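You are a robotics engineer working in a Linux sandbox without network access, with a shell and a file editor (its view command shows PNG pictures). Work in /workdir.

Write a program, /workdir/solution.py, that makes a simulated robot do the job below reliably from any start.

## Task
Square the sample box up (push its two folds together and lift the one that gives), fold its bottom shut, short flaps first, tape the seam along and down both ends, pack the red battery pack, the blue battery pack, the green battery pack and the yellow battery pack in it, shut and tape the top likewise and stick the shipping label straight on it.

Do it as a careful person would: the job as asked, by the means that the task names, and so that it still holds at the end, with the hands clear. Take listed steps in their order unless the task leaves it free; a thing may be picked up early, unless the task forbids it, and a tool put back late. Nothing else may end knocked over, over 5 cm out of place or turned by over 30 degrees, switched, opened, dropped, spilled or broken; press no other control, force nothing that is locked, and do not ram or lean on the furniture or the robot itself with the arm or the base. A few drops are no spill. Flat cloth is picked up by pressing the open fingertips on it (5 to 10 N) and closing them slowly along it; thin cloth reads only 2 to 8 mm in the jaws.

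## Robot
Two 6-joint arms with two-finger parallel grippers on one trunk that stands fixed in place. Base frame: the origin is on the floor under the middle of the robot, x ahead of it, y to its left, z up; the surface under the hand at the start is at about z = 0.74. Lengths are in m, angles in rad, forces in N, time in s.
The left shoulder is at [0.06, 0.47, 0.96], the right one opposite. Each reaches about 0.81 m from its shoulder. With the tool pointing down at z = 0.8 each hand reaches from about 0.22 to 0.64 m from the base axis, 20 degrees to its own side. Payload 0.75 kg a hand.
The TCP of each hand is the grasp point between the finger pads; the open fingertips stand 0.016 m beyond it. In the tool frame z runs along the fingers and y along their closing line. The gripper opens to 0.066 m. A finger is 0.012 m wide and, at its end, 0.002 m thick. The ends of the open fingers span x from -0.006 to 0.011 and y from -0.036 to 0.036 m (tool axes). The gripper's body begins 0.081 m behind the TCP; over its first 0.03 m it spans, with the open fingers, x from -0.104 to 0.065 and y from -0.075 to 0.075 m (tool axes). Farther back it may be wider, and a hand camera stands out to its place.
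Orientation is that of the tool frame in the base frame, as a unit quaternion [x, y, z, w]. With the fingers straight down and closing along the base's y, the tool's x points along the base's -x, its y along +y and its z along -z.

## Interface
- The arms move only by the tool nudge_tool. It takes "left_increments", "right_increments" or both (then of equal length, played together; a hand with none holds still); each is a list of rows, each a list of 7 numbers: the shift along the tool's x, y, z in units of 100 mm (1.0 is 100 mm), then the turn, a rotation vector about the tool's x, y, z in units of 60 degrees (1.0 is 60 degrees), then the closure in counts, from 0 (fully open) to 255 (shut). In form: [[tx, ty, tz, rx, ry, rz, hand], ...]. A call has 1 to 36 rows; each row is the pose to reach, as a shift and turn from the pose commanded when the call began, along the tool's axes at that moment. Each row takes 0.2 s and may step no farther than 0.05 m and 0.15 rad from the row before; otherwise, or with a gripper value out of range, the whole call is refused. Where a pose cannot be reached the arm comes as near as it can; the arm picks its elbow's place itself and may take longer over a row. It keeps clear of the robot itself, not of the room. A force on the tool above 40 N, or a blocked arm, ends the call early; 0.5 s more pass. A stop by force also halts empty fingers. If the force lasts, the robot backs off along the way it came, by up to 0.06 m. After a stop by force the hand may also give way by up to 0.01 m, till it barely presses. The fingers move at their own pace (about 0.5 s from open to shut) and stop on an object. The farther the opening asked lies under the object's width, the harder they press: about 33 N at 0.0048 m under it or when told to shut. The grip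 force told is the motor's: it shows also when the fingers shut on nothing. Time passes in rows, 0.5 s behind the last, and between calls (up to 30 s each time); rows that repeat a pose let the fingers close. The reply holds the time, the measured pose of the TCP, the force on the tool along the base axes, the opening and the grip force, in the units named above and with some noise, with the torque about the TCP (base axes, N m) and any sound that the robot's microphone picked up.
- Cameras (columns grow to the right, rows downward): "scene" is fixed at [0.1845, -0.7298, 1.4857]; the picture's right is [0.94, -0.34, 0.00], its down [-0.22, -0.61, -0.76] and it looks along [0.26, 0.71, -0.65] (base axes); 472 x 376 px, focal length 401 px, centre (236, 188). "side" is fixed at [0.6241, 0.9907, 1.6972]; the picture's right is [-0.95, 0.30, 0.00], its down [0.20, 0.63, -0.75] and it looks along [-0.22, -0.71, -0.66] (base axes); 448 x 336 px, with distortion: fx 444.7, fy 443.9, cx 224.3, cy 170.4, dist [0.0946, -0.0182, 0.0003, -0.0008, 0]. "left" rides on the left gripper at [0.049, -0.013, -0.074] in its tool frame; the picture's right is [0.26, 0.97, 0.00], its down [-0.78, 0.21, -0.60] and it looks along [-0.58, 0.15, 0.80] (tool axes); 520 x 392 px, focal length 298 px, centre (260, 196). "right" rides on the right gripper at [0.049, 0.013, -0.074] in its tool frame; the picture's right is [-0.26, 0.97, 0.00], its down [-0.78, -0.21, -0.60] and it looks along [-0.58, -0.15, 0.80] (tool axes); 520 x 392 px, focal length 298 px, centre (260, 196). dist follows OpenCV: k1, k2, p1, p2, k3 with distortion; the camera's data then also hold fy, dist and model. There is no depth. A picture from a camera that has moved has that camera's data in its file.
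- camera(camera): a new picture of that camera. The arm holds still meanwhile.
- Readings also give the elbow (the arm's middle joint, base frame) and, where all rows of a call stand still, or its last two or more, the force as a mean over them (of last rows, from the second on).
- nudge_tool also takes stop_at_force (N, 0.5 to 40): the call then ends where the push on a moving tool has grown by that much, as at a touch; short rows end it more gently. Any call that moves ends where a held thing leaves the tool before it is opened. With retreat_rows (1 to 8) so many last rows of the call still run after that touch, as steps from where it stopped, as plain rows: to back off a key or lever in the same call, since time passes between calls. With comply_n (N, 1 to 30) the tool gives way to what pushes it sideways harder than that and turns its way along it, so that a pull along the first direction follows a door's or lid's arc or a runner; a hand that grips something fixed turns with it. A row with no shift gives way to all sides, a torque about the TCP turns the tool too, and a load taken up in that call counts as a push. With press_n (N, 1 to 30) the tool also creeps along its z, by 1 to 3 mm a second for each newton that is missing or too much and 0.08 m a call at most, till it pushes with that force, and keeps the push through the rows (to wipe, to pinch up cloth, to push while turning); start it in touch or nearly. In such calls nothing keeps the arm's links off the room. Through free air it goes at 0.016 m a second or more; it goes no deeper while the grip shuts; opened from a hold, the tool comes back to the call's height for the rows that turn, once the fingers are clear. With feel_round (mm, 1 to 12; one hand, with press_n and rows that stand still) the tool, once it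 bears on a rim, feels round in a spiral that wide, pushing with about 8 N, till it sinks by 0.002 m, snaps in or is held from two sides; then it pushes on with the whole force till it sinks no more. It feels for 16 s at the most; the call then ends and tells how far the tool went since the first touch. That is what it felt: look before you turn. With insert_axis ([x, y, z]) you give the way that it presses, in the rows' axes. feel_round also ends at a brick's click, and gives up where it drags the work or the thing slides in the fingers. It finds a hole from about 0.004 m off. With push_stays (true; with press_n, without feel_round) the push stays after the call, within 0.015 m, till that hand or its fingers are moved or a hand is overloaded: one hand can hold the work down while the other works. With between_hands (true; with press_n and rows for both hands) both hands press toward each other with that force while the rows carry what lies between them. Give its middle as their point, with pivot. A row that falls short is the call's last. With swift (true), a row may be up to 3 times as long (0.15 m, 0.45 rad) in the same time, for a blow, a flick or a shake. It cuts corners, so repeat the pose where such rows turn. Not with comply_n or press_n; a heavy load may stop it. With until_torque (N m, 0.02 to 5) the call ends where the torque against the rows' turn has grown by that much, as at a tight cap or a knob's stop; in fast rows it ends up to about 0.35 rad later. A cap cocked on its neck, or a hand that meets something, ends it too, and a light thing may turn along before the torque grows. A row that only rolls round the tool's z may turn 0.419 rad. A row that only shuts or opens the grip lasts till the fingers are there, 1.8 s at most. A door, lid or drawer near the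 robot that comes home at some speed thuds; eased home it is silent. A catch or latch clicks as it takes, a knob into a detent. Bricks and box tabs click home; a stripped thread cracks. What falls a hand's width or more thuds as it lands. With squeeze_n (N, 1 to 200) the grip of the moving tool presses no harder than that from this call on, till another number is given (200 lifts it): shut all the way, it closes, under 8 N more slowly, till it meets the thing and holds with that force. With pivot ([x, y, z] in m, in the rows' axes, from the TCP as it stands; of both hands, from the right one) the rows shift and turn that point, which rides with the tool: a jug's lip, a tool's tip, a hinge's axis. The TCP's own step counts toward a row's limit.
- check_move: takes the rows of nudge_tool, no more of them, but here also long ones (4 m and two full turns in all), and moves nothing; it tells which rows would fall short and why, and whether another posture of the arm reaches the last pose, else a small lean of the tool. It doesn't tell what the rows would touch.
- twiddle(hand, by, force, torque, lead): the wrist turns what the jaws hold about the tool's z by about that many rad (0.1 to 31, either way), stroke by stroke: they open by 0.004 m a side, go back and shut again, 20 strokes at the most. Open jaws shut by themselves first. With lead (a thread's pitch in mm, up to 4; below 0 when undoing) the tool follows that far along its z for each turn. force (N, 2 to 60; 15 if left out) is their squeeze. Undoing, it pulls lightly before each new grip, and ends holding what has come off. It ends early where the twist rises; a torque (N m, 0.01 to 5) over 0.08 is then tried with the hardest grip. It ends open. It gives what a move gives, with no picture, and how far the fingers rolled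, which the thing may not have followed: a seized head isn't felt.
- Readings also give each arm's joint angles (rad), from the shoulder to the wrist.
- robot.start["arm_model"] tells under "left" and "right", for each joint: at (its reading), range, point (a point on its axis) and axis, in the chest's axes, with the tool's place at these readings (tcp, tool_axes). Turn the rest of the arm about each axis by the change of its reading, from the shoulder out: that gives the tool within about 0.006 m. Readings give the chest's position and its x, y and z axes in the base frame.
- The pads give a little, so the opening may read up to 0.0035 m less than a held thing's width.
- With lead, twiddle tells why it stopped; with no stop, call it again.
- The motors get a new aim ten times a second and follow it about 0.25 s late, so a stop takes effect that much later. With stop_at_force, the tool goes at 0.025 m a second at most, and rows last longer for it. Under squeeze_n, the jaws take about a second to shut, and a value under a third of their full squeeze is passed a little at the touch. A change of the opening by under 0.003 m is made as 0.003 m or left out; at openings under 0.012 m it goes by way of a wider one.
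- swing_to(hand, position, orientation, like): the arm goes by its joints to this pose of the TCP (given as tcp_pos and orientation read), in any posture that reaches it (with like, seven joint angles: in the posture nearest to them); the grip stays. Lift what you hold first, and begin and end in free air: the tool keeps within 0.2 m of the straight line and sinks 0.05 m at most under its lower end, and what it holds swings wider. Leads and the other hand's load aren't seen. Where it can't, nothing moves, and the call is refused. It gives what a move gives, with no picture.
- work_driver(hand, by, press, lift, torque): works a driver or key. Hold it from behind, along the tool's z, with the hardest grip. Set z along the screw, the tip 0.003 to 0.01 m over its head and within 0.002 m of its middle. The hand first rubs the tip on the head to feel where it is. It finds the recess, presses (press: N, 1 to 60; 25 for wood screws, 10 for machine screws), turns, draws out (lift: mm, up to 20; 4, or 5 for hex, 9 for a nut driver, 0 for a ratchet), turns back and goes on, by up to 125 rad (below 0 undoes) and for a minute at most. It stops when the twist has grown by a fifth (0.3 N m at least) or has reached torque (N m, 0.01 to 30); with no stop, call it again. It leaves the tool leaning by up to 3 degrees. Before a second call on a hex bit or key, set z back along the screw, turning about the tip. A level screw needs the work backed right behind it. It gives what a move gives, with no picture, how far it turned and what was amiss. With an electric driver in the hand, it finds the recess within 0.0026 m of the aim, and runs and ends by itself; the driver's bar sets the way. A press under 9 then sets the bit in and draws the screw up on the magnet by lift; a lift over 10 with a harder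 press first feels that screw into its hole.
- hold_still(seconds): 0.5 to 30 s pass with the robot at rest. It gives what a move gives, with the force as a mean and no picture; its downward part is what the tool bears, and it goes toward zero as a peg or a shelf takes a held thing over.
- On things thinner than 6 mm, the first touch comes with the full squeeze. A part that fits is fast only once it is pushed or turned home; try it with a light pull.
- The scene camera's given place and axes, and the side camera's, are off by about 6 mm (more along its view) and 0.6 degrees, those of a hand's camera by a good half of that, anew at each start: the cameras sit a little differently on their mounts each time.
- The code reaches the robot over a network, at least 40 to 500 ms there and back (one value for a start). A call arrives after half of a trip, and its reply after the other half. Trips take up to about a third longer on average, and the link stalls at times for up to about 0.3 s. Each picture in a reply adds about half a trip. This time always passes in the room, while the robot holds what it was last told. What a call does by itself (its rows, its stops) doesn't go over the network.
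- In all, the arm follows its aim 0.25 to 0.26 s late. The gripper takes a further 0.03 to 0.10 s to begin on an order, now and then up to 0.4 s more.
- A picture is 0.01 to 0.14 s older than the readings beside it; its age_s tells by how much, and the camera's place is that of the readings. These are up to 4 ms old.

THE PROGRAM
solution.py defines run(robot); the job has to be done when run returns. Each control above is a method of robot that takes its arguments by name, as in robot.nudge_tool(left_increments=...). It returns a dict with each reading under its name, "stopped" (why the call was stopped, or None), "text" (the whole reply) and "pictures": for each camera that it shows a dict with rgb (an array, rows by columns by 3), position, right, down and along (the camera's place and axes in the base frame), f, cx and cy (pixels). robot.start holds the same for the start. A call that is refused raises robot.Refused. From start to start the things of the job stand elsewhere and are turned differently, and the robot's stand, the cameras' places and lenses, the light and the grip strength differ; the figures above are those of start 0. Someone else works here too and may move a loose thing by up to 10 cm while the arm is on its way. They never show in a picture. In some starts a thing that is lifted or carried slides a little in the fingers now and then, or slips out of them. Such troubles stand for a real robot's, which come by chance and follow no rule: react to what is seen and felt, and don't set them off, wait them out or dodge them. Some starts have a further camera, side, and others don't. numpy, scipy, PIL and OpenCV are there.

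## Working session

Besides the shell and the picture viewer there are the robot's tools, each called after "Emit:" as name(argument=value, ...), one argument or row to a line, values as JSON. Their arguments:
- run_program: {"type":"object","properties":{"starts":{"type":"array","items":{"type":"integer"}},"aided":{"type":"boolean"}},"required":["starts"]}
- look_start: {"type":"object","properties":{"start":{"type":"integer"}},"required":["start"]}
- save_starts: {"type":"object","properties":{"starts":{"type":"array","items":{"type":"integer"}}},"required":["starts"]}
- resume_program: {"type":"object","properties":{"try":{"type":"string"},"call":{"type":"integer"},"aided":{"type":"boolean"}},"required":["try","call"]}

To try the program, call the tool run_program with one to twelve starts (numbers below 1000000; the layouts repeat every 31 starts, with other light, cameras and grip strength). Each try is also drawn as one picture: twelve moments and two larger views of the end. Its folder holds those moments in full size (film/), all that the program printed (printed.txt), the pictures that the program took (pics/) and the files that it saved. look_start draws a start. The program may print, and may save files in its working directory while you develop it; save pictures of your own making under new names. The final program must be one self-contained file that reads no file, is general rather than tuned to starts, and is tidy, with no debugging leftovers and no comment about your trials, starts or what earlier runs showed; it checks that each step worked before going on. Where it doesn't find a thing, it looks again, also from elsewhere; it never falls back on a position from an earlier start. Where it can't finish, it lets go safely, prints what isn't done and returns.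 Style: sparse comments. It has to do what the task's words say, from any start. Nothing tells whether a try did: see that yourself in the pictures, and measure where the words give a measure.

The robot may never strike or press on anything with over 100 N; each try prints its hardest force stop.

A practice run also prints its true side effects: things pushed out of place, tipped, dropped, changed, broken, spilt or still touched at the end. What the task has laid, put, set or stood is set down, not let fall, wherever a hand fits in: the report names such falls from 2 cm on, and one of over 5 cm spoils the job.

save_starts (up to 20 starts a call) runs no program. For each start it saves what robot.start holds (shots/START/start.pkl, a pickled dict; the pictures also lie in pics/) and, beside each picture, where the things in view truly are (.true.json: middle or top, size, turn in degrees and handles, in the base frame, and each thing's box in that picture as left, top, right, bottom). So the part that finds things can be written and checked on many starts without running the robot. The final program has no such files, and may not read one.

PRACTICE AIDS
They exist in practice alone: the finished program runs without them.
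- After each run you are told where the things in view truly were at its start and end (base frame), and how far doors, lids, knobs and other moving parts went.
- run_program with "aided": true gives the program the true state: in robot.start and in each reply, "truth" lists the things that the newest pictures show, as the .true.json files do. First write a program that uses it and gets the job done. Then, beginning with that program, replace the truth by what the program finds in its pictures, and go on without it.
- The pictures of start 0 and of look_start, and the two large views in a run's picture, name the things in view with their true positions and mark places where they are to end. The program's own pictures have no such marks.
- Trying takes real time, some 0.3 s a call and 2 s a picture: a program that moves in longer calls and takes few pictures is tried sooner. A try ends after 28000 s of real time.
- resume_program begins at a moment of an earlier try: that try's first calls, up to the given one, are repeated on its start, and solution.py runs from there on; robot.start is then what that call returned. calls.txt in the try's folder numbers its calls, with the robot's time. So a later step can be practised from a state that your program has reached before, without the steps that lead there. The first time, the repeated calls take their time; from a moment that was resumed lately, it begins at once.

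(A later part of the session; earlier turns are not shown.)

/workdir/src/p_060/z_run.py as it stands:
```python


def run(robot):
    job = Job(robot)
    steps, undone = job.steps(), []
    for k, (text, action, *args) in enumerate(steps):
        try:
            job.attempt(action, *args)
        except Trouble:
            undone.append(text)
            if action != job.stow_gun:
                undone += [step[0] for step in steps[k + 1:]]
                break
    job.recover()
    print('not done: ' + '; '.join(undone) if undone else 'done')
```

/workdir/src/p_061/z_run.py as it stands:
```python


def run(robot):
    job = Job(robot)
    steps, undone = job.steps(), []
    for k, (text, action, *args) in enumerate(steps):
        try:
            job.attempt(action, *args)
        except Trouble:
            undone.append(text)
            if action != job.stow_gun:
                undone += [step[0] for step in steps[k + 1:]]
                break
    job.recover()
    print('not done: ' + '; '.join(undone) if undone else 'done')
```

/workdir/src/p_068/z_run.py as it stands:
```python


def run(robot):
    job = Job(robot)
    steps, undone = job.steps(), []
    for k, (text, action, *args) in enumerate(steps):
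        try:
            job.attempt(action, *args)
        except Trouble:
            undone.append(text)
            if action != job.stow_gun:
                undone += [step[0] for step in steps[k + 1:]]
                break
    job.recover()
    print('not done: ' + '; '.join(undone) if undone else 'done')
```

Emit:
run_program(
  starts=[162,170,171,134,166,175,128,182,185],
  aided=true,
)

```text
start 162: the program ran to its end; ended at 213 s after 105 calls; force stops 0; side effects: none; picture: runs/069_start162/film.png
truly, at the start (base frame, m): sample box middle [0.33, -0.153, 0.742], turned -81.0 degrees; battery pack middle [0.333, 0.025, 0.75], turned 17.0 degrees; sample box inside top [0.291, -0.16, 0.818], turned -81.0 degrees; battery pack middle [0.332, 0.121, 0.75], turned 7.0 degrees; battery pack middle [0.469, 0.024, 0.75], turned 8.0 degrees; battery pack middle [0.462, 0.119, 0.75], turned -9.0 degrees; shipping label middle [0.611, 0.031, 0.815], turned -70.0 degrees; sample box front top flap middle [0.413, -0.141, 0.742], turned to 0.0 degrees (shut 90.0, open 0.0); sample box left wall middle [0.324, -0.119, 0.748], turned to 2.0 degrees (shut 90.0, open 0.0); sample box left top flap middle [0.403, -0.106, 0.748], turned to 0.0 degrees (shut 90.0, open 0.0); sample box back wall middle [0.353, -0.302, 0.751], turned to 178.0 degrees (shut 90.0, open 0.0); sample box back top flap middle [0.436, -0.289, 0.751], turned to 0.0 degrees (shut 90.0, open 0.0); sample box front bottom flap middle [0.247, -0.166, 0.742], turned to 0.0 degrees (shut 90.0, open 0.0); sample box left bottom flap middle [0.245, -0.131, 0.748], turned to 0.0 degrees (shut 90.0, open 0.0); sample box back bottom flap middle [0.27, -0.315, 0.751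], turned to 0.0 degrees (shut 90.0, open 0.0); clipboard middle [0.5, 0.275, 0.746], turned -88.0 degrees
truly, at the end (base frame, m): sample box middle [0.33, -0.153, 0.742], turned -81.0 degrees; battery pack middle [0.333, 0.025, 0.75], turned 17.0 degrees; sample box inside top [0.291, -0.16, 0.818], turned -81.0 degrees; battery pack middle [0.332, 0.121, 0.75], turned 7.0 degrees; battery pack middle [0.469, 0.024, 0.75], turned 8.0 degrees; battery pack middle [0.462, 0.119, 0.75], turned -9.0 degrees; shipping label middle [0.614, 0.035, 0.815], turned -71.0 degrees; sample box left wall middle [0.324, -0.119, 0.748], turned to 2.0 degrees (shut 90.0, open 0.0); sample box left top flap middle [0.403, -0.106, 0.748], turned to 0.0 degrees (shut 90.0, open 0.0); sample box left bottom flap middle [0.245, -0.131, 0.748], turned to 0.0 degrees (shut 90.0, open 0.0); sample box front top flap middle [0.413, -0.141, 0.742], turned to 0.0 degrees (shut 90.0, open 0.0); sample box front bottom flap middle [0.247, -0.166, 0.742], turned to 0.0 degrees (shut 90.0, open 0.0); label feeder middle [0.639, 0.043, 0.777], turned -71.0 degrees; sample box back wall middle [0.353, -0.302, 0.751], turned to 178.0 degrees (shut 90.0, open 0.0); sample box back top flap middle [0.436, -0.289, 0.751], turned to 0.0 degrees (shut 90.0, open 0.0); sample box back bottom flap middle [0.27, -0.315, 0.751], turned to 0.0 degrees (shut 90.0, open 0.0)
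truly, parts that move: sample box front top flap turns from 90 (shut) to 0 (open) degrees: 0 at the start, 0 to 0 on the way, 0 at the end; sample box left wall turns from 90 (shut) to 0 (open) degrees: 2 at the start, 2 to 2 on the way, 2 at the end; sample box left top flap turns from 90 (shut) to 0 (open) degrees: 0 at the start, 0 to 0 on the way, 0 at the end; sample box back wall turns from 90 (shut) to 0 (open) degrees: 178 at the start, 178 to 178 on the way, 178 at the end; sample box back top flap turns from 90 (shut) to 0 (open) degrees: 0 at the start, 0 to 0 on the way, 0 at the end; sample box front bottom flap turns from 90 (shut) to 0 (open) degrees: 0 at the start, 0 to 0 on the way, 0 at the end; sample box left bottom flap turns from 90 (shut) to 0 (open) degrees: 0 at the start, 0 to 0 on the way, 0 at the end; sample box back bottom flap turns from 90 (shut) to 0 (open) degrees: 0 at the start, 0 to 0 on the way, 0 at the end
['== label']
DONE right label at [235.  40. -20.] yaw 17 100 100
DONE right label at [235.  40. -20.] yaw 17 104 104

start 170: the program ran to its end; ended at 223 s after 108 calls; force stops 0; side effects: none; picture: runs/069_start170/film.png
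truly, at the start (base frame, m): battery pack middle [0.332, 0.027, 0.75], turned 4.0 degrees; sample box inside top [0.45, -0.2, 0.818], turned -79.0 degrees; battery pack middle [0.327, 0.141, 0.75], turned -8.0 degrees; battery pack middle [0.485, 0.017, 0.75], turned 104.0 degrees; battery pack middle [0.494, 0.123, 0.75], turned 6.0 degrees; shipping label middle [0.618, 0.092, 0.815], turned -79.0 degrees; sample box left bottom flap middle [0.404, -0.173, 0.748], turned to 0.0 degrees (shut 90.0, open 0.0); sample box front bottom flap middle [0.406, -0.208, 0.742], turned to 0.0 degrees (shut 90.0, open 0.0); sample box left wall middle [0.482, -0.159, 0.748], turned to 2.0 degrees (shut 90.0, open 0.0); sample box left top flap middle [0.561, -0.144, 0.748], turned to 0.0 degrees (shut 90.0, open 0.0); sample box back bottom flap middle [0.434, -0.356, 0.751], turned to 0.0 degrees (shut 90.0, open 0.0); sample box front top flap middle [0.571, -0.178, 0.742], turned to 0.0 degrees (shut 90.0, open 0.0); sample box back wall middle [0.516, -0.34, 0.751], turned to 178.0 degrees (shut 90.0, open 0.0); sample box back top flap middle [0.598, -0.325, 0.751], turned to 0.0 degrees (shut 90.0, open 0.0); clipboard middle [0.5, 0.275, 0.746], turned -88.0 degrees
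truly, at the end (base frame, m): battery pack middle [0.332, 0.027, 0.75], turned 4.0 degrees; sample box inside top [0.45, -0.2, 0.818], turned -79.0 degrees; battery pack middle [0.327, 0.141, 0.75], turned -8.0 degrees; battery pack middle [0.485, 0.017, 0.75], turned 104.0 degrees; battery pack middle [0.494, 0.123, 0.75], turned 6.0 degrees; shipping label middle [0.619, 0.091, 0.815], turned -78.0 degrees; sample box left bottom flap middle [0.404, -0.173, 0.748], turned to 0.0 degrees (shut 90.0, open 0.0); sample box left wall middle [0.482, -0.159, 0.748], turned to 2.0 degrees (shut 90.0, open 0.0); sample box front bottom flap middle [0.406, -0.208, 0.742], turned to 0.0 degrees (shut 90.0, open 0.0); sample box left top flap middle [0.561, -0.144, 0.748], turned to 0.0 degrees (shut 90.0, open 0.0); label feeder middle [0.645, 0.097, 0.777], turned -78.0 degrees; sample box front top flap middle [0.571, -0.178, 0.742], turned to 0.0 degrees (shut 90.0, open 0.0); clipboard middle [0.5, 0.275, 0.746], turned -88.0 degrees; sample box back bottom flap middle [0.434, -0.356, 0.751], turned to 0.0 degrees (shut 90.0, open 0.0); sample box back wall middle [0.516, -0.34, 0.751], turned to 178.0 degrees (shut 90.0, open 0.0)
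truly, parts that move: sample box left bottom flap turns from 90 (shut) to 0 (open) degrees: 0 at the start, 0 to 0 on the way, 0 at the end; sample box front bottom flap turns from 90 (shut) to 0 (open) degrees: 0 at the start, 0 to 0 on the way, 0 at the end; sample box left wall turns from 90 (shut) to 0 (open) degrees: 2 at the start, 2 to 2 on the way, 2 at the end; sample box left top flap turns from 90 (shut) to 0 (open) degrees: 0 at the start, 0 to 0 on the way, 0 at the end; sample box back bottom flap turns from 90 (shut) to 0 (open) degrees: 0 at the start, 0 to 0 on the way, 0 at the end; sample box front top flap turns from 90 (shut) to 0 (open) degrees: 0 at the start, 0 to 0 on the way, 0 at the end; sample box back wall turns from 90 (shut) to 0 (open) degrees: 178 at the start, 178 to 178 on the way, 178 at the end; sample box back top flap turns from 90 (shut) to 0 (open) degrees: 0 at the start, 0 to 0 on the way, 0 at the end
['== label']
DONE left label at [238.  66. -20.] yaw 10 103 103
DONE left label at [238.  66. -20.] yaw 10 107 107

start 171: the program ran to its end; ended at 226 s after 104 calls; force stops 0; side effects: order label is still touched; picture: runs/069_start171/film.png
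truly, at the start (base frame, m): battery pack middle [0.333, 0.008, 0.75], turned 3.0 degrees; sample box inside top [0.505, -0.19, 0.818], turned -87.0 degrees; battery pack middle [0.302, -0.135, 0.75], turned -64.0 degrees; battery pack middle [0.467, 0.024, 0.75], turned 4.0 degrees; battery pack middle [0.473, 0.109, 0.75], turned 8.0 degrees; shipping label middle [0.59, 0.066, 0.815], turned -90.0 degrees; sample box left bottom flap middle [0.463, -0.157, 0.748], turned to 0.0 degrees (shut 90.0, open 0.0); sample box front bottom flap middle [0.461, -0.193, 0.742], turned to 0.0 degrees (shut 90.0, open 0.0); clipboard middle [0.5, 0.275, 0.746], turned -88.0 degrees; label feeder middle [0.616, 0.066, 0.777], turned -90.0 degrees; sample box left wall middle [0.542, -0.152, 0.748], turned to 2.0 degrees (shut 90.0, open 0.0); sample box back bottom flap middle [0.47, -0.342, 0.751], turned to 0.0 degrees (shut 90.0, open 0.0); sample box right bottom flap middle [0.476, -0.377, 0.744], turned to -0.0 degrees (shut 90.0, open 0.0); sample box back wall middle [0.553, -0.337, 0.751], turned to 178.0 degrees (shut 90.0, open 0.0); sample box left top flap middle [0.622, -0.148, 0.748], turned to 0.0 degrees (shut 90.0, open 0.0); sample box front top flap middle [0.628, -0.182, 0.742], turned to 0.0 degrees (shut 90.0, open 0.0)
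truly, at the end (base frame, m): battery pack middle [0.333, 0.008, 0.75], turned 3.0 degrees; sample box inside top [0.505, -0.19, 0.818], turned -87.0 degrees; battery pack middle [0.302, -0.135, 0.75], turned -64.0 degrees; battery pack middle [0.467, 0.024, 0.75], turned 4.0 degrees; battery pack middle [0.473, 0.109, 0.75], turned 8.0 degrees; shipping label middle [0.388, 0.002, 0.907], turned -92.0 degrees; sample box left bottom flap middle [0.463, -0.157, 0.748], turned to 0.0 degrees (shut 90.0, open 0.0); sample box front bottom flap middle [0.461, -0.193, 0.742], turned to 0.0 degrees (shut 90.0, open 0.0); sample box left wall middle [0.542, -0.152, 0.748], turned to 2.0 degrees (shut 90.0, open 0.0); label feeder middle [0.616, 0.066, 0.777], turned -90.0 degrees; sample box left top flap middle [0.622, -0.148, 0.748], turned to 0.0 degrees (shut 90.0, open 0.0); clipboard middle [0.5, 0.275, 0.746], turned -88.0 degrees; sample box front top flap middle [0.628, -0.182, 0.742], turned to 0.0 degrees (shut 90.0, open 0.0); sample box back bottom flap middle [0.47, -0.342, 0.751], turned to 0.0 degrees (shut 90.0, open 0.0); sample box back wall middle [0.553, -0.337, 0.751], turned to 178.0 degrees (shut 90.0, open 0.0)
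truly, parts that move: sample box left bottom flap turns from 90 (shut) to 0 (open) degrees: 0 at the start, 0 to 0 on the way, 0 at the end; sample box front bottom flap turns from 90 (shut) to 0 (open) degrees: 0 at the start, 0 to 0 on the way, 0 at the end; sample box left wall turns from 90 (shut) to 0 (open) degrees: 2 at the start, 2 to 2 on the way, 2 at the end; sample box back bottom flap turns from 90 (shut) to 0 (open) degrees: 0 at the start, 0 to 0 on the way, 0 at the end; sample box right bottom flap turns from 90 (shut) to 0 (open) degrees: -0 at the start, -0 to -0 on the way, -0 at the end; sample box back wall turns from 90 (shut) to 0 (open) degrees: 178 at the start, 178 to 178 on the way, 178 at the end; sample box left top flap turns from 90 (shut) to 0 (open) degrees: 0 at the start, 0 to 0 on the way, 0 at the end; sample box front top flap turns from 90 (shut) to 0 (open) degrees: 0 at the start, 0 to 0 on the way, 0 at the end
['== label']
DONE left label at [ 8.  2. 73.] yaw -3 99 99
DONE left label at [ 8.  1. 72.] yaw -3 103 103

start 134: the program ran to its end; ended at 258 s after 108 calls; force stops 0; side effects: none; picture: runs/069_start134/film.png
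truly, at the start (base frame, m): battery pack middle [0.319, -0.06, 0.75], turned -1.0 degrees; sample box inside top [0.486, -0.254, 0.818], turned -112.0 degrees; battery pack middle [0.294, 0.108, 0.75], turned -94.0 degrees; battery pack middle [0.473, -0.075, 0.75], turned 0.0 degrees; battery pack middle [0.415, 0.043, 0.75], turned -175.0 degrees; shipping label middle [0.6, -0.054, 0.815], turned -77.0 degrees; sample box back wall middle [0.467, -0.408, 0.751], turned to 178.0 degrees (shut 90.0, open 0.0); sample box back bottom flap middle [0.389, -0.377, 0.751], turned to 0.0 degrees (shut 90.0, open 0.0); clipboard middle [0.5, 0.175, 0.746], turned -88.0 degrees; sample box right wall middle [0.454, -0.441, 0.744], turned to 2.0 degrees (shut 90.0, open 0.0); sample box front bottom flap middle [0.445, -0.238, 0.742], turned to 0.0 degrees (shut 90.0, open 0.0); sample box right bottom flap middle [0.38, -0.411, 0.744], turned to -0.0 degrees (shut 90.0, open 0.0); sample box left wall middle [0.536, -0.236, 0.748], turned to 2.0 degrees (shut 90.0, open 0.0); sample box back top flap middle [0.545, -0.439, 0.751], turned to 0.0 degrees (shut 90.0, open 0.0); sample box left bottom flap middle [0.462, -0.206, 0.748], turned to 0.0 degrees (shut 90.0, open 0.0); sample box right top flap middle [0.528, -0.47, 0.744], turned to -0.0 degrees (shut 90.0, open 0.0)
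truly, at the end (base frame, m): sample box middle [0.523, -0.269, 0.742], turned -112.0 degrees; battery pack middle [0.319, -0.06, 0.75], turned -1.0 degrees; sample box inside top [0.486, -0.254, 0.818], turned -112.0 degrees; battery pack middle [0.294, 0.108, 0.75], turned -94.0 degrees; battery pack middle [0.473, -0.075, 0.75], turned 0.0 degrees; battery pack middle [0.415, 0.043, 0.75], turned -175.0 degrees; shipping label middle [0.601, -0.054, 0.815], turned -77.0 degrees; sample box left bottom flap middle [0.462, -0.206, 0.748], turned to 0.0 degrees (shut 90.0, open 0.0); clipboard middle [0.5, 0.175, 0.746], turned -88.0 degrees; sample box front bottom flap middle [0.445, -0.238, 0.742], turned to 0.0 degrees (shut 90.0, open 0.0); label feeder middle [0.626, -0.048, 0.777], turned -77.0 degrees; sample box left wall middle [0.536, -0.236, 0.748], turned to 2.0 degrees (shut 90.0, open 0.0); sample box left top flap middle [0.61, -0.266, 0.748], turned to 0.0 degrees (shut 90.0, open 0.0); sample box back bottom flap middle [0.389, -0.377, 0.751], turned to 0.0 degrees (shut 90.0, open 0.0); sample box front top flap middle [0.601, -0.3, 0.742], turned to 0.0 degrees (shut 90.0, open 0.0); sample box right bottom flap middle [0.38, -0.411, 0.744], turned to -0.0 degrees (shut 90.0, open 0.0)
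truly, parts that move: sample box back wall turns from 90 (shut) to 0 (open) degrees: 178 at the start, 178 to 178 on the way, 178 at the end; sample box back bottom flap turns from 90 (shut) to 0 (open) degrees: 0 at the start, 0 to 0 on the way, 0 at the end; sample box right wall turns from 90 (shut) to 0 (open) degrees: 2 at the start, 2 to 2 on the way, 2 at the end; sample box front bottom flap turns from 90 (shut) to 0 (open) degrees: 0 at the start, 0 to 0 on the way, 0 at the end; sample box right bottom flap turns from 90 (shut) to 0 (open) degrees: -0 at the start, -0 to -0 on the way, -0 at the end; sample box left wall turns from 90 (shut) to 0 (open) degrees: 2 at the start, 2 to 2 on the way, 2 at the end; sample box back top flap turns from 90 (shut) to 0 (open) degrees: 0 at the start, 0 to 0 on the way, 0 at the end; sample box left bottom flap turns from 90 (shut) to 0 (open) degrees: 0 at the start, 0 to 0 on the way, 0 at the end
['== label']
DONE right label at [209. -47. -20.] yaw 11 103 103
DONE right label at [209. -47. -20.] yaw 11 107 107

start 166: the program ran to its end; ended at 245 s after 104 calls; force stops 0; side effects: none; picture: runs/069_start166/film.png
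truly, at the start (base frame, m): sample box middle [0.315, -0.154, 0.742], turned -93.0 degrees; battery pack middle [0.324, 0.073, 0.75], turned -158.0 degrees; sample box inside top [0.275, -0.152, 0.818], turned -93.0 degrees; battery pack middle [0.319, 0.192, 0.75], turned 10.0 degrees; battery pack middle [0.441, 0.086, 0.75], turned -77.0 degrees; battery pack middle [0.571, -0.013, 0.75], turned -128.0 degrees; shipping label middle [0.562, 0.13, 0.815], turned -70.0 degrees; sample box left top flap middle [0.396, -0.123, 0.748], turned to 0.0 degrees (shut 90.0, open 0.0); sample box front top flap middle [0.398, -0.159, 0.742], turned to 0.0 degrees (shut 90.0, open 0.0); sample box left wall middle [0.317, -0.119, 0.748], turned to 2.0 degrees (shut 90.0, open 0.0); sample box back top flap middle [0.39, -0.308, 0.751], turned to 0.0 degrees (shut 90.0, open 0.0); sample box back wall middle [0.307, -0.304, 0.751], turned to 178.0 degrees (shut 90.0, open 0.0); sample box left bottom flap middle [0.237, -0.115, 0.748], turned to 0.0 degrees (shut 90.0, open 0.0); sample box front bottom flap middle [0.231, -0.15, 0.742], turned to 0.0 degrees (shut 90.0, open 0.0); sample box back bottom flap middle [0.223, -0.299, 0.751], turned to 0.0 degrees (shut 90.0, open 0.0); label feeder middle [0.586, 0.139, 0.777], turned -70.0 degrees
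truly, at the end (base frame, m): sample box middle [0.315, -0.154, 0.742], turned -93.0 degrees; battery pack middle [0.324, 0.073, 0.75], turned -158.0 degrees; sample box inside top [0.275, -0.152, 0.818], turned -93.0 degrees; battery pack middle [0.319, 0.192, 0.75], turned 10.0 degrees; battery pack middle [0.441, 0.086, 0.75], turned -77.0 degrees; battery pack middle [0.571, -0.013, 0.75], turned -128.0 degrees; shipping label middle [0.562, 0.13, 0.815], turned -70.0 degrees; sample box left wall middle [0.317, -0.119, 0.748], turned to 2.0 degrees (shut 90.0, open 0.0); sample box left top flap middle [0.396, -0.123, 0.748], turned to 0.0 degrees (shut 90.0, open 0.0); sample box left bottom flap middle [0.237, -0.115, 0.748], turned to 0.0 degrees (shut 90.0, open 0.0); sample box front top flap middle [0.398, -0.159, 0.742], turned to 0.0 degrees (shut 90.0, open 0.0); sample box front bottom flap middle [0.231, -0.15, 0.742], turned to 0.0 degrees (shut 90.0, open 0.0); label feeder middle [0.586, 0.139, 0.777], turned -70.0 degrees; sample box back wall middle [0.307, -0.304, 0.751], turned to 178.0 degrees (shut 90.0, open 0.0); sample box back top flap middle [0.39, -0.308, 0.751], turned to 0.0 degrees (shut 90.0, open 0.0); sample box back bottom flap middle [0.223, -0.299, 0.751], turned to 0.0 degrees (shut 90.0, open 0.0)
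truly, parts that move: sample box left top flap turns from 90 (shut) to 0 (open) degrees: 0 at the start, 0 to 0 on the way, 0 at the end; sample box front top flap turns from 90 (shut) to 0 (open) degrees: 0 at the start, 0 to 0 on the way, 0 at the end; sample box left wall turns from 90 (shut) to 0 (open) degrees: 2 at the start, 2 to 2 on the way, 2 at the end; sample box back top flap turns from 90 (shut) to 0 (open) degrees: 0 at the start, 0 to 0 on the way, 0 at the end; sample box back wall turns from 90 (shut) to 0 (open) degrees: 178 at the start, 178 to 178 on the way, 178 at the end; sample box left bottom flap turns from 90 (shut) to 0 (open) degrees: 0 at the start, 0 to 0 on the way, 0 at the end; sample box front bottom flap turns from 90 (shut) to 0 (open) degrees: 0 at the start, 0 to 0 on the way, 0 at the end; sample box back bottom flap turns from 90 (shut) to 0 (open) degrees: 0 at the start, 0 to 0 on the way, 0 at the end
['== label']
DONE left label at [180. 108. -20.] yaw 18 99 99
DONE left label at [180. 108. -20.] yaw 18 103 103

start 175: the program ran to its end; ended at 249 s after 103 calls; force stops 0; side effects: order label is still touched; picture: runs/069_start175/film.png
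truly, at the start (base frame, m): battery pack middle [0.336, 0.002, 0.75], turned -5.0 degrees; sample box inside top [0.292, -0.185, 0.818], turned -76.0 degrees; battery pack middle [0.328, 0.111, 0.75], turned 144.0 degrees; battery pack middle [0.614, -0.125, 0.75], turned 41.0 degrees; battery pack middle [0.47, 0.116, 0.75], turned -21.0 degrees; shipping label middle [0.63, 0.1, 0.815], turned -95.0 degrees; sample box left wall middle [0.322, -0.142, 0.748], turned to 2.0 degrees (shut 90.0, open 0.0); sample box back wall middle [0.366, -0.321, 0.751], turned to 178.0 degrees (shut 90.0, open 0.0); sample box front top flap middle [0.412, -0.156, 0.742], turned to 0.0 degrees (shut 90.0, open 0.0); sample box left top flap middle [0.4, -0.123, 0.748], turned to 0.0 degrees (shut 90.0, open 0.0); sample box back top flap middle [0.448, -0.301, 0.751], turned to 0.0 degrees (shut 90.0, open 0.0); sample box left bottom flap middle [0.244, -0.161, 0.748], turned to 0.0 degrees (shut 90.0, open 0.0); sample box front bottom flap middle [0.249, -0.196, 0.742], turned to 0.0 degrees (shut 90.0, open 0.0); sample box back bottom flap middle [0.285, -0.341, 0.751], turned to 0.0 degrees (shut 90.0, open 0.0); sample box right wall middle [0.375, -0.356, 0.744], turned to 2.0 degrees (shut 90.0, open 0.0); sample box right top flap middle [0.452, -0.337, 0.744], turned to -0.0 degrees (shut 90.0, open 0.0)
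truly, at the end (base frame, m): battery pack middle [0.336, 0.002, 0.75], turned -5.0 degrees; sample box inside top [0.292, -0.185, 0.818], turned -76.0 degrees; battery pack middle [0.328, 0.111, 0.75], turned 144.0 degrees; battery pack middle [0.614, -0.125, 0.75], turned 41.0 degrees; battery pack middle [0.47, 0.116, 0.75], turned -21.0 degrees; shipping label middle [0.399, 0.011, 0.91], turned -88.0 degrees; sample box left top flap middle [0.4, -0.123, 0.748], turned to 0.0 degrees (shut 90.0, open 0.0); sample box left wall middle [0.322, -0.142, 0.748], turned to 2.0 degrees (shut 90.0, open 0.0); sample box front top flap middle [0.412, -0.156, 0.742], turned to 0.0 degrees (shut 90.0, open 0.0); sample box left bottom flap middle [0.244, -0.161, 0.748], turned to 0.0 degrees (shut 90.0, open 0.0); sample box front bottom flap middle [0.249, -0.196, 0.742], turned to 0.0 degrees (shut 90.0, open 0.0); label feeder middle [0.656, 0.097, 0.777], turned -95.0 degrees; clipboard middle [0.5, 0.275, 0.746], turned -88.0 degrees; sample box back top flap middle [0.448, -0.301, 0.751], turned to 0.0 degrees (shut 90.0, open 0.0); sample box back wall middle [0.366, -0.321, 0.751], turned to 178.0 degrees (shut 90.0, open 0.0); sample box back bottom flap middle [0.285, -0.341, 0.751], turned to 0.0 degrees (shut 90.0, open 0.0)
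truly, parts that move: sample box left wall turns from 90 (shut) to 0 (open) degrees: 2 at the start, 2 to 2 on the way, 2 at the end; sample box back wall turns from 90 (shut) to 0 (open) degrees: 178 at the start, 178 to 178 on the way, 178 at the end; sample box front top flap turns from 90 (shut) to 0 (open) degrees: 0 at the start, 0 to 0 on the way, 0 at the end; sample box left top flap turns from 90 (shut) to 0 (open) degrees: 0 at the start, 0 to 0 on the way, 0 at the end; sample box back top flap turns from 90 (shut) to 0 (open) degrees: 0 at the start, 0 to 0 on the way, 0 at the end; sample box left bottom flap turns from 90 (shut) to 0 (open) degrees: 0 at the start, 0 to 0 on the way, 0 at the end; sample box front bottom flap turns from 90 (shut) to 0 (open) degrees: 0 at the start, 0 to 0 on the way, 0 at the end; sample box back bottom flap turns from 90 (shut) to 0 (open) degrees: 0 at the start, 0 to 0 on the way, 0 at the end
['== label']
DONE left label at [ 7.  1. 75.] yaw 0 98 98
DONE left label at [ 7. -0. 75.] yaw 0 102 102

start 128: the program ran to its end; ended at 258 s after 138 calls; force stops 1, the hardest at 40 N; side effects: none; picture: runs/069_start128/film.png
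truly, at the start (base frame, m): sample box middle [0.355, -0.174, 0.742], turned -64.0 degrees; battery pack middle [0.302, 0.03, 0.75], turned 76.0 degrees; sample box inside top [0.32, -0.191, 0.818], turned -64.0 degrees; battery pack middle [0.311, 0.222, 0.75], turned 86.0 degrees; battery pack middle [0.433, 0.02, 0.75], turned -46.0 degrees; battery pack middle [0.504, 0.126, 0.75], turned -6.0 degrees; shipping label middle [0.613, 0.048, 0.815], turned -90.0 degrees; sample box left wall middle [0.34, -0.142, 0.748], turned to 2.0 degrees (shut 90.0, open 0.0); sample box left bottom flap middle [0.268, -0.177, 0.748], turned to 0.0 degrees (shut 90.0, open 0.0); sample box left top flap middle [0.412, -0.107, 0.748], turned to 0.0 degrees (shut 90.0, open 0.0); sample box front bottom flap middle [0.28, -0.211, 0.742], turned to 0.0 degrees (shut 90.0, open 0.0); sample box front top flap middle [0.431, -0.137, 0.742], turned to 0.0 degrees (shut 90.0, open 0.0); sample box back wall middle [0.421, -0.308, 0.751], turned to 178.0 degrees (shut 90.0, open 0.0); sample box back bottom flap middle [0.346, -0.345, 0.751], turned to 0.0 degrees (shut 90.0, open 0.0); sample box back top flap middle [0.497, -0.272, 0.751], turned to 0.0 degrees (shut 90.0, open 0.0); clipboard middle [0.5, 0.275, 0.746], turned -88.0 degrees
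truly, at the end (base frame, m): battery pack middle [0.302, 0.03, 0.75], turned 76.0 degrees; sample box inside top [0.32, -0.191, 0.818], turned -64.0 degrees; battery pack middle [0.311, 0.222, 0.75], turned 86.0 degrees; battery pack middle [0.433, 0.02, 0.75], turned -46.0 degrees; battery pack middle [0.504, 0.126, 0.75], turned -6.0 degrees; shipping label middle [0.617, 0.046, 0.815], turned -88.0 degrees; sample box left top flap middle [0.412, -0.107, 0.748], turned to 0.0 degrees (shut 90.0, open 0.0); sample box left wall middle [0.34, -0.142, 0.748], turned to 2.0 degrees (shut 90.0, open 0.0); sample box front top flap middle [0.431, -0.137, 0.742], turned to 0.0 degrees (shut 90.0, open 0.0); sample box left bottom flap middle [0.268, -0.177, 0.748], turned to 0.0 degrees (shut 90.0, open 0.0); sample box front bottom flap middle [0.28, -0.211, 0.742], turned to 0.0 degrees (shut 90.0, open 0.0); label feeder middle [0.642, 0.046, 0.777], turned -88.0 degrees; sample box back top flap middle [0.497, -0.272, 0.751], turned to 0.0 degrees (shut 90.0, open 0.0); sample box back wall middle [0.421, -0.308, 0.751], turned to 178.0 degrees (shut 90.0, open 0.0); clipboard middle [0.5, 0.275, 0.746], turned -88.0 degrees; sample box back bottom flap middle [0.346, -0.345, 0.751], turned to 0.0 degrees (shut 90.0, open 0.0)
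truly, parts that move: sample box left wall turns from 90 (shut) to 0 (open) degrees: 2 at the start, 2 to 2 on the way, 2 at the end; sample box left bottom flap turns from 90 (shut) to 0 (open) degrees: 0 at the start, 0 to 0 on the way, 0 at the end; sample box left top flap turns from 90 (shut) to 0 (open) degrees: 0 at the start, 0 to 0 on the way, 0 at the end; sample box front bottom flap turns from 90 (shut) to 0 (open) degrees: 0 at the start, 0 to 0 on the way, 0 at the end; sample box front top flap turns from 90 (shut) to 0 (open) degrees: 0 at the start, 0 to 0 on the way, 0 at the end; sample box back wall turns from 90 (shut) to 0 (open) degrees: 178 at the start, 178 to 178 on the way, 178 at the end; sample box back bottom flap turns from 90 (shut) to 0 (open) degrees: 0 at the start, 0 to 0 on the way, 0 at the end; sample box back top flap turns from 90 (shut) to 0 (open) degrees: 0 at the start, 0 to 0 on the way, 0 at the end
['== label']
trouble: stopped in row 1 (left hand): the force on the tool passed its limit at 40 N (the readings are from after the stop); the commanded pose is now the measured one Trouble['take_label:2301', 'jaw
DONE left label at [238.  31. -20.] yaw 1 133 133
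DONE left label at [238.  31. -20.] yaw 1 137 137

start 182: the program ran to its end; ended at 208 s after 102 calls; force stops 0; side effects: order label is still touched; picture: runs/069_start182/film.png
truly, at the start (base frame, m): sample box middle [0.455, -0.115, 0.742], turned -90.0 degrees; battery pack middle [0.381, 0.045, 0.75], turned -11.0 degrees; sample box inside top [0.415, -0.115, 0.818], turned -90.0 degrees; battery pack middle [0.329, 0.157, 0.75], turned -63.0 degrees; battery pack middle [0.543, 0.096, 0.75], turned 172.0 degrees; battery pack middle [0.525, 0.175, 0.75], turned 4.0 degrees; shipping label middle [0.66, 0.12, 0.815], turned -90.0 degrees; sample box left bottom flap middle [0.375, -0.08, 0.748], turned to 0.0 degrees (shut 90.0, open 0.0); sample box front bottom flap middle [0.371, -0.115, 0.742], turned to 0.0 degrees (shut 90.0, open 0.0); sample box left wall middle [0.455, -0.08, 0.748], turned to 2.0 degrees (shut 90.0, open 0.0); sample box back bottom flap middle [0.371, -0.265, 0.751], turned to 0.0 degrees (shut 90.0, open 0.0); sample box back wall middle [0.455, -0.265, 0.751], turned to 178.0 degrees (shut 90.0, open 0.0); sample box right bottom flap middle [0.375, -0.3, 0.744], turned to -0.0 degrees (shut 90.0, open 0.0); sample box left top flap middle [0.535, -0.08, 0.748], turned to 0.0 degrees (shut 90.0, open 0.0); sample box front top flap middle [0.539, -0.115, 0.742], turned to 0.0 degrees (shut 90.0, open 0.0); sample box right wall middle [0.455, -0.3, 0.744], turned to 2.0 degrees (shut 90.0, open 0.0)
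truly, at the end (base frame, m): sample box middle [0.455, -0.115, 0.742], turned -90.0 degrees; battery pack middle [0.381, 0.045, 0.75], turned -11.0 degrees; sample box inside top [0.415, -0.115, 0.818], turned -90.0 degrees; battery pack middle [0.329, 0.157, 0.75], turned -63.0 degrees; battery pack middle [0.543, 0.096, 0.75], turned 172.0 degrees; battery pack middle [0.525, 0.175, 0.75], turned 4.0 degrees; shipping label middle [0.39, 0.015, 0.908], turned -88.0 degrees; sample box left bottom flap middle [0.375, -0.08, 0.748], turned to 0.0 degrees (shut 90.0, open 0.0); sample box front bottom flap middle [0.371, -0.115, 0.742], turned to 0.0 degrees (shut 90.0, open 0.0); sample box left wall middle [0.455, -0.08, 0.748], turned to 2.0 degrees (shut 90.0, open 0.0); sample box left top flap middle [0.535, -0.08, 0.748], turned to 0.0 degrees (shut 90.0, open 0.0); sample box front top flap middle [0.539, -0.115, 0.742], turned to 0.0 degrees (shut 90.0, open 0.0); sample box back bottom flap middle [0.371, -0.265, 0.751], turned to 0.0 degrees (shut 90.0, open 0.0); sample box back wall middle [0.455, -0.265, 0.751], turned to 178.0 degrees (shut 90.0, open 0.0); sample box right bottom flap middle [0.375, -0.3, 0.744], turned to -0.0 degrees (shut 90.0, open 0.0); sample box right wall middle [0.455, -0.3, 0.744], turned to 2.0 degrees (shut 90.0, open 0.0)
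truly, parts that move: sample box left bottom flap turns from 90 (shut) to 0 (open) degrees: 0 at the start, 0 to 0 on the way, 0 at the end; sample box front bottom flap turns from 90 (shut) to 0 (open) degrees: 0 at the start, 0 to 0 on the way, 0 at the end; sample box left wall turns from 90 (shut) to 0 (open) degrees: 2 at the start, 2 to 2 on the way, 2 at the end; sample box back bottom flap turns from 90 (shut) to 0 (open) degrees: 0 at the start, 0 to 0 on the way, 0 at the end; sample box back wall turns from 90 (shut) to 0 (open) degrees: 178 at the start, 178 to 178 on the way, 178 at the end; sample box right bottom flap turns from 90 (shut) to 0 (open) degrees: -0 at the start, -0 to -0 on the way, -0 at the end; sample box left top flap turns from 90 (shut) to 0 (open) degrees: 0 at the start, 0 to 0 on the way, 0 at the end; sample box front top flap turns from 90 (shut) to 0 (open) degrees: 0 at the start, 0 to 0 on the way, 0 at the end
['== label']
DONE left label at [ 6. -3. 72.] yaw -1 97 97
DONE left label at [ 6. -4. 72.] yaw -1 101 101

start 185: the program ran to its end; ended at 220 s after 105 calls; force stops 0; side effects: order label is still touched; picture: runs/069_start185/film.png
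truly, at the start (base frame, m): sample box middle [0.478, -0.063, 0.742], turned -86.0 degrees; battery pack middle [0.341, 0.128, 0.75], turned 3.0 degrees; sample box inside top [0.439, -0.066, 0.818], turned -86.0 degrees; battery pack middle [0.349, 0.231, 0.75], turned 17.0 degrees; battery pack middle [0.568, 0.156, 0.75], turned -24.0 degrees; battery pack middle [0.485, 0.272, 0.75], turned 26.0 degrees; shipping label middle [0.688, 0.256, 0.815], turned -89.0 degrees; sample box left bottom flap middle [0.396, -0.034, 0.748], turned to 0.0 degrees (shut 90.0, open 0.0); sample box front bottom flap middle [0.394, -0.069, 0.742], turned to 0.0 degrees (shut 90.0, open 0.0); sample box left wall middle [0.476, -0.028, 0.748], turned to 2.0 degrees (shut 90.0, open 0.0); sample box back bottom flap middle [0.405, -0.218, 0.751], turned to 0.0 degrees (shut 90.0, open 0.0); sample box back wall middle [0.488, -0.213, 0.751], turned to 178.0 degrees (shut 90.0, open 0.0); sample box left top flap middle [0.556, -0.023, 0.748], turned to 0.0 degrees (shut 90.0, open 0.0); clipboard middle [0.55, 0.425, 0.746], turned -88.0 degrees; sample box front top flap middle [0.562, -0.058, 0.742], turned to 0.0 degrees (shut 90.0, open 0.0)
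truly, at the end (base frame, m): battery pack middle [0.341, 0.128, 0.75], turned 3.0 degrees; sample box inside top [0.439, -0.066, 0.818], turned -86.0 degrees; battery pack middle [0.349, 0.231, 0.75], turned 17.0 degrees; battery pack middle [0.568, 0.156, 0.75], turned -24.0 degrees; battery pack middle [0.485, 0.272, 0.75], turned 26.0 degrees; shipping label middle [0.396, 0.008, 0.908], turned -89.0 degrees; sample box left bottom flap middle [0.396, -0.034, 0.748], turned to 0.0 degrees (shut 90.0, open 0.0); sample box front bottom flap middle [0.394, -0.069, 0.742], turned to 0.0 degrees (shut 90.0, open 0.0); sample box left wall middle [0.476, -0.028, 0.748], turned to 2.0 degrees (shut 90.0, open 0.0); sample box left top flap middle [0.556, -0.023, 0.748], turned to 0.0 degrees (shut 90.0, open 0.0); sample box front top flap middle [0.562, -0.058, 0.742], turned to 0.0 degrees (shut 90.0, open 0.0); sample box back bottom flap middle [0.405, -0.218, 0.751], turned to 0.0 degrees (shut 90.0, open 0.0); sample box back wall middle [0.488, -0.213, 0.751], turned to 178.0 degrees (shut 90.0, open 0.0); sample box back top flap middle [0.572, -0.207, 0.751], turned to 0.0 degrees (shut 90.0, open 0.0)
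truly, parts that move: sample box left bottom flap turns from 90 (shut) to 0 (open) degrees: 0 at the start, 0 to 0 on the way, 0 at the end; sample box front bottom flap turns from 90 (shut) to 0 (open) degrees: 0 at the start, 0 to 0 on the way, 0 at the end; sample box left wall turns from 90 (shut) to 0 (open) degrees: 2 at the start, 2 to 2 on the way, 2 at the end; sample box back bottom flap turns from 90 (shut) to 0 (open) degrees: 0 at the start, 0 to 0 on the way, 0 at the end; sample box back wall turns from 90 (shut) to 0 (open) degrees: 178 at the start, 178 to 178 on the way, 178 at the end; sample box left top flap turns from 90 (shut) to 0 (open) degrees: 0 at the start, 0 to 0 on the way, 0 at the end; sample box front top flap turns from 90 (shut) to 0 (open) degrees: 0 at the start, 0 to 0 on the way, 0 at the end; sample box back top flap turns from 90 (shut) to 0 (open) degrees: 0 at the start, 0 to 0 on the way, 0 at the end
['== label']
DONE left label at [ 7. -2. 71.] yaw -0 100 100
DONE left label at [ 7. -2. 72.] yaw -0 104 104
```

```bash
cd /workdir; ls; ls p; wc -l p/*.py; cat mkf.sh mk.sh
```

```text
__pycache__
an.py
ba.py
ba2.py
ba3.py
ba4.py
cal_0.pkl
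cal_8.pkl
crop.py
dry.py
dryall.sh
e.py
ed.py
exp.py
fr.py
fv.py
last.sh
lay.py
lg.py
lglib.py
mk.sh
mkck.py
mkf.sh
off.py
p
pics
rec.py
runs
shots
solution.py
src
start0
t0.py
t1.py
t10.py
t11.py
t12.py
t13.py
t14.py
t15.py
t16.py
t17.py
t18.py
t19.py
t2.py
t20.py
t21.py
t22.py
t23.py
t24.py
t25.py
t26.py
t27.py
t28.py
t29.py
t3.py
t30.py
t31.py
t32.py
t33.py
t34.py
t35.py
t36.py
t37.py
t38.py
t39.py
t4.py
t40.py
t41.py
t42.py
t43.py
t44.py
t45.py
t46.py
t47.py
t48.py
t49.py
t5.py
t50.py
t51.py
t52.py
t53.py
t54.py
t55.py
t56.py
t57.py
t58.py
t59.py
t6.py
t60.py
t61.py
t62.py
t63.py
t64.py
t65.py
t66.py
t67.py
t68.py
t7.py
t8.py
t9.py
tab.py
tools.py
tr.sh
v
x8.py
x_station.py
a_kin.py
b_rig.py
c_see.py
d_cal.py
dense.py
dev.py
e_job.py
x1.py
x2.py
z_run.py
   251 p/a_kin.py
   264 p/b_rig.py
   494 p/c_see.py
   128 p/d_cal.py
    35 p/dense.py
   178 p/dev.py
  1223 p/e_job.py
    32 p/x1.py
    19 p/x2.py
    15 p/z_run.py
  2639 total
#!/bin/sh
cd /workdir/p; cat [a-h]_*.py z_run.py > ../solution.py; python3 -m py_compile ../solution.py
#!/bin/sh
# usage: mk.sh "python statement that sets CFG"
cd /workdir/p; cat [a-h]_*.py dev.py > ../solution.py; echo "$1" >> ../solution.py; python3 -m py_compile ../solution.py
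```

```bash
cd /workdir; diff -r src/p_068 p | head -200
```

```text
diff -r src/p_068/c_see.py p/c_see.py
288a289
>     PINCH = -0.04
diff -r src/p_068/e_job.py p/e_job.py
1103c1103
<             way = turn(Z, rad(-SIDE[h] * yaw)) @ X
---
>             way = turn(Z, rad(SIDE[h] * yaw * (1 if spin else -1))) @ X
1107c1107
<                 return tip([d, 0, z], lean(way, pitch), k * Z)
---
>                 return tip([Label.PINCH + d, 0, z], lean(way, pitch), k * Z)
1110,1112c1110,1112
<                 A = L @ held(-0.048, 0, pitch)
<                 draw = [up(shift(A, -0.045 * A[:3, 2]), 0.04), shift(A, -0.025 * A[:3, 2]), A]
<                 draw += [L @ held(-0.048 - d, z + t * (65 - pitch) / 1000, pitch + t * (63 - pitch))
---
>                 A = L @ held(0, 0, pitch)
>                 draw = [up(shift(A, -0.053 * A[:3, 2]), 0.04), shift(A, -0.033 * A[:3, 2]), A]
>                 draw += [L @ held(-d, z + t * (65 - pitch) / 1000, pitch + t * (63 - pitch))
1115,1116c1115,1116
<                 A = L @ FLIP @ held(-0.044, 0, pitch)
<                 draw = [shift(A, -0.06 * A[:3, 2] - 0.015 * X), shift(A, -0.03 * A[:3, 2]), A]
---
>                 A = L @ FLIP @ held(0, 0, pitch)
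>                 draw = [shift(A, -0.06 * A[:3, 2] - 0.015 * X), shift(A, -0.033 * A[:3, 2]), A]
1119,1121c1119,1120
<             lay = [top @ held(d, z, 63)
<                    for d, z in ((-0.031, 0.1), (-0.031, 0.065), (-0.039, 0.045), (-0.045, 0.02), (-0.048, 0.007))]
<             away = [top @ held(*station) for station in ((-0.059, 0.008, 60), (-0.066, 0.018, 54), (-0.072, 0.06, 50))]
---
>             lay = [top @ held(d, z, 63) for d, z in ((0.017, 0.1), (0.017, 0.063), (0.009, 0.043), (0.003, 0.02), (0, 0.007))]
>             away = [top @ held(*station) for station in ((-0.019, 0.008, 60), (-0.026, 0.018, 54), (-0.032, 0.06, 50))]
1148c1147,1148
<     def lay_label(self):
---
>     def take_label(self):
>         """Gives the hand, and its ways to lay the label and to leave it."""
1160,1163c1160,1163
<         draw, lay, away = path[:8], path[8:12], path[12:]
<         rig.jaws(h, 155)
<         rig.follow({h: draw[2]}, step=0.008)
<         rig.settle(h)
---
>         rig.jaws(h, 150)
>         for share in (0.25, 0.45, 0.7, 1):
>             rig.follow({h: blend(path[1], path[2], share)}, step=0.004)
>             rig.settle(h, tries=2, near=0.0025)
1168c1168
<         rig.follow({h: draw[3:]}, step=0.008)
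---
>         rig.follow({h: path[3:8]}, step=0.008)
1170a1171,1174
>         return h, path[8:12], path[12:]
> 
>     def lay_label(self):
>         rig, (h, lay, away) = self.rig, self.take_label()
1173c1177
<         other, dab = self.over_label(goal, [OTHER[h]])
---
>         other, dab = self.over_label(self.label_goal, [OTHER[h]])
Only in p: x2.py
```

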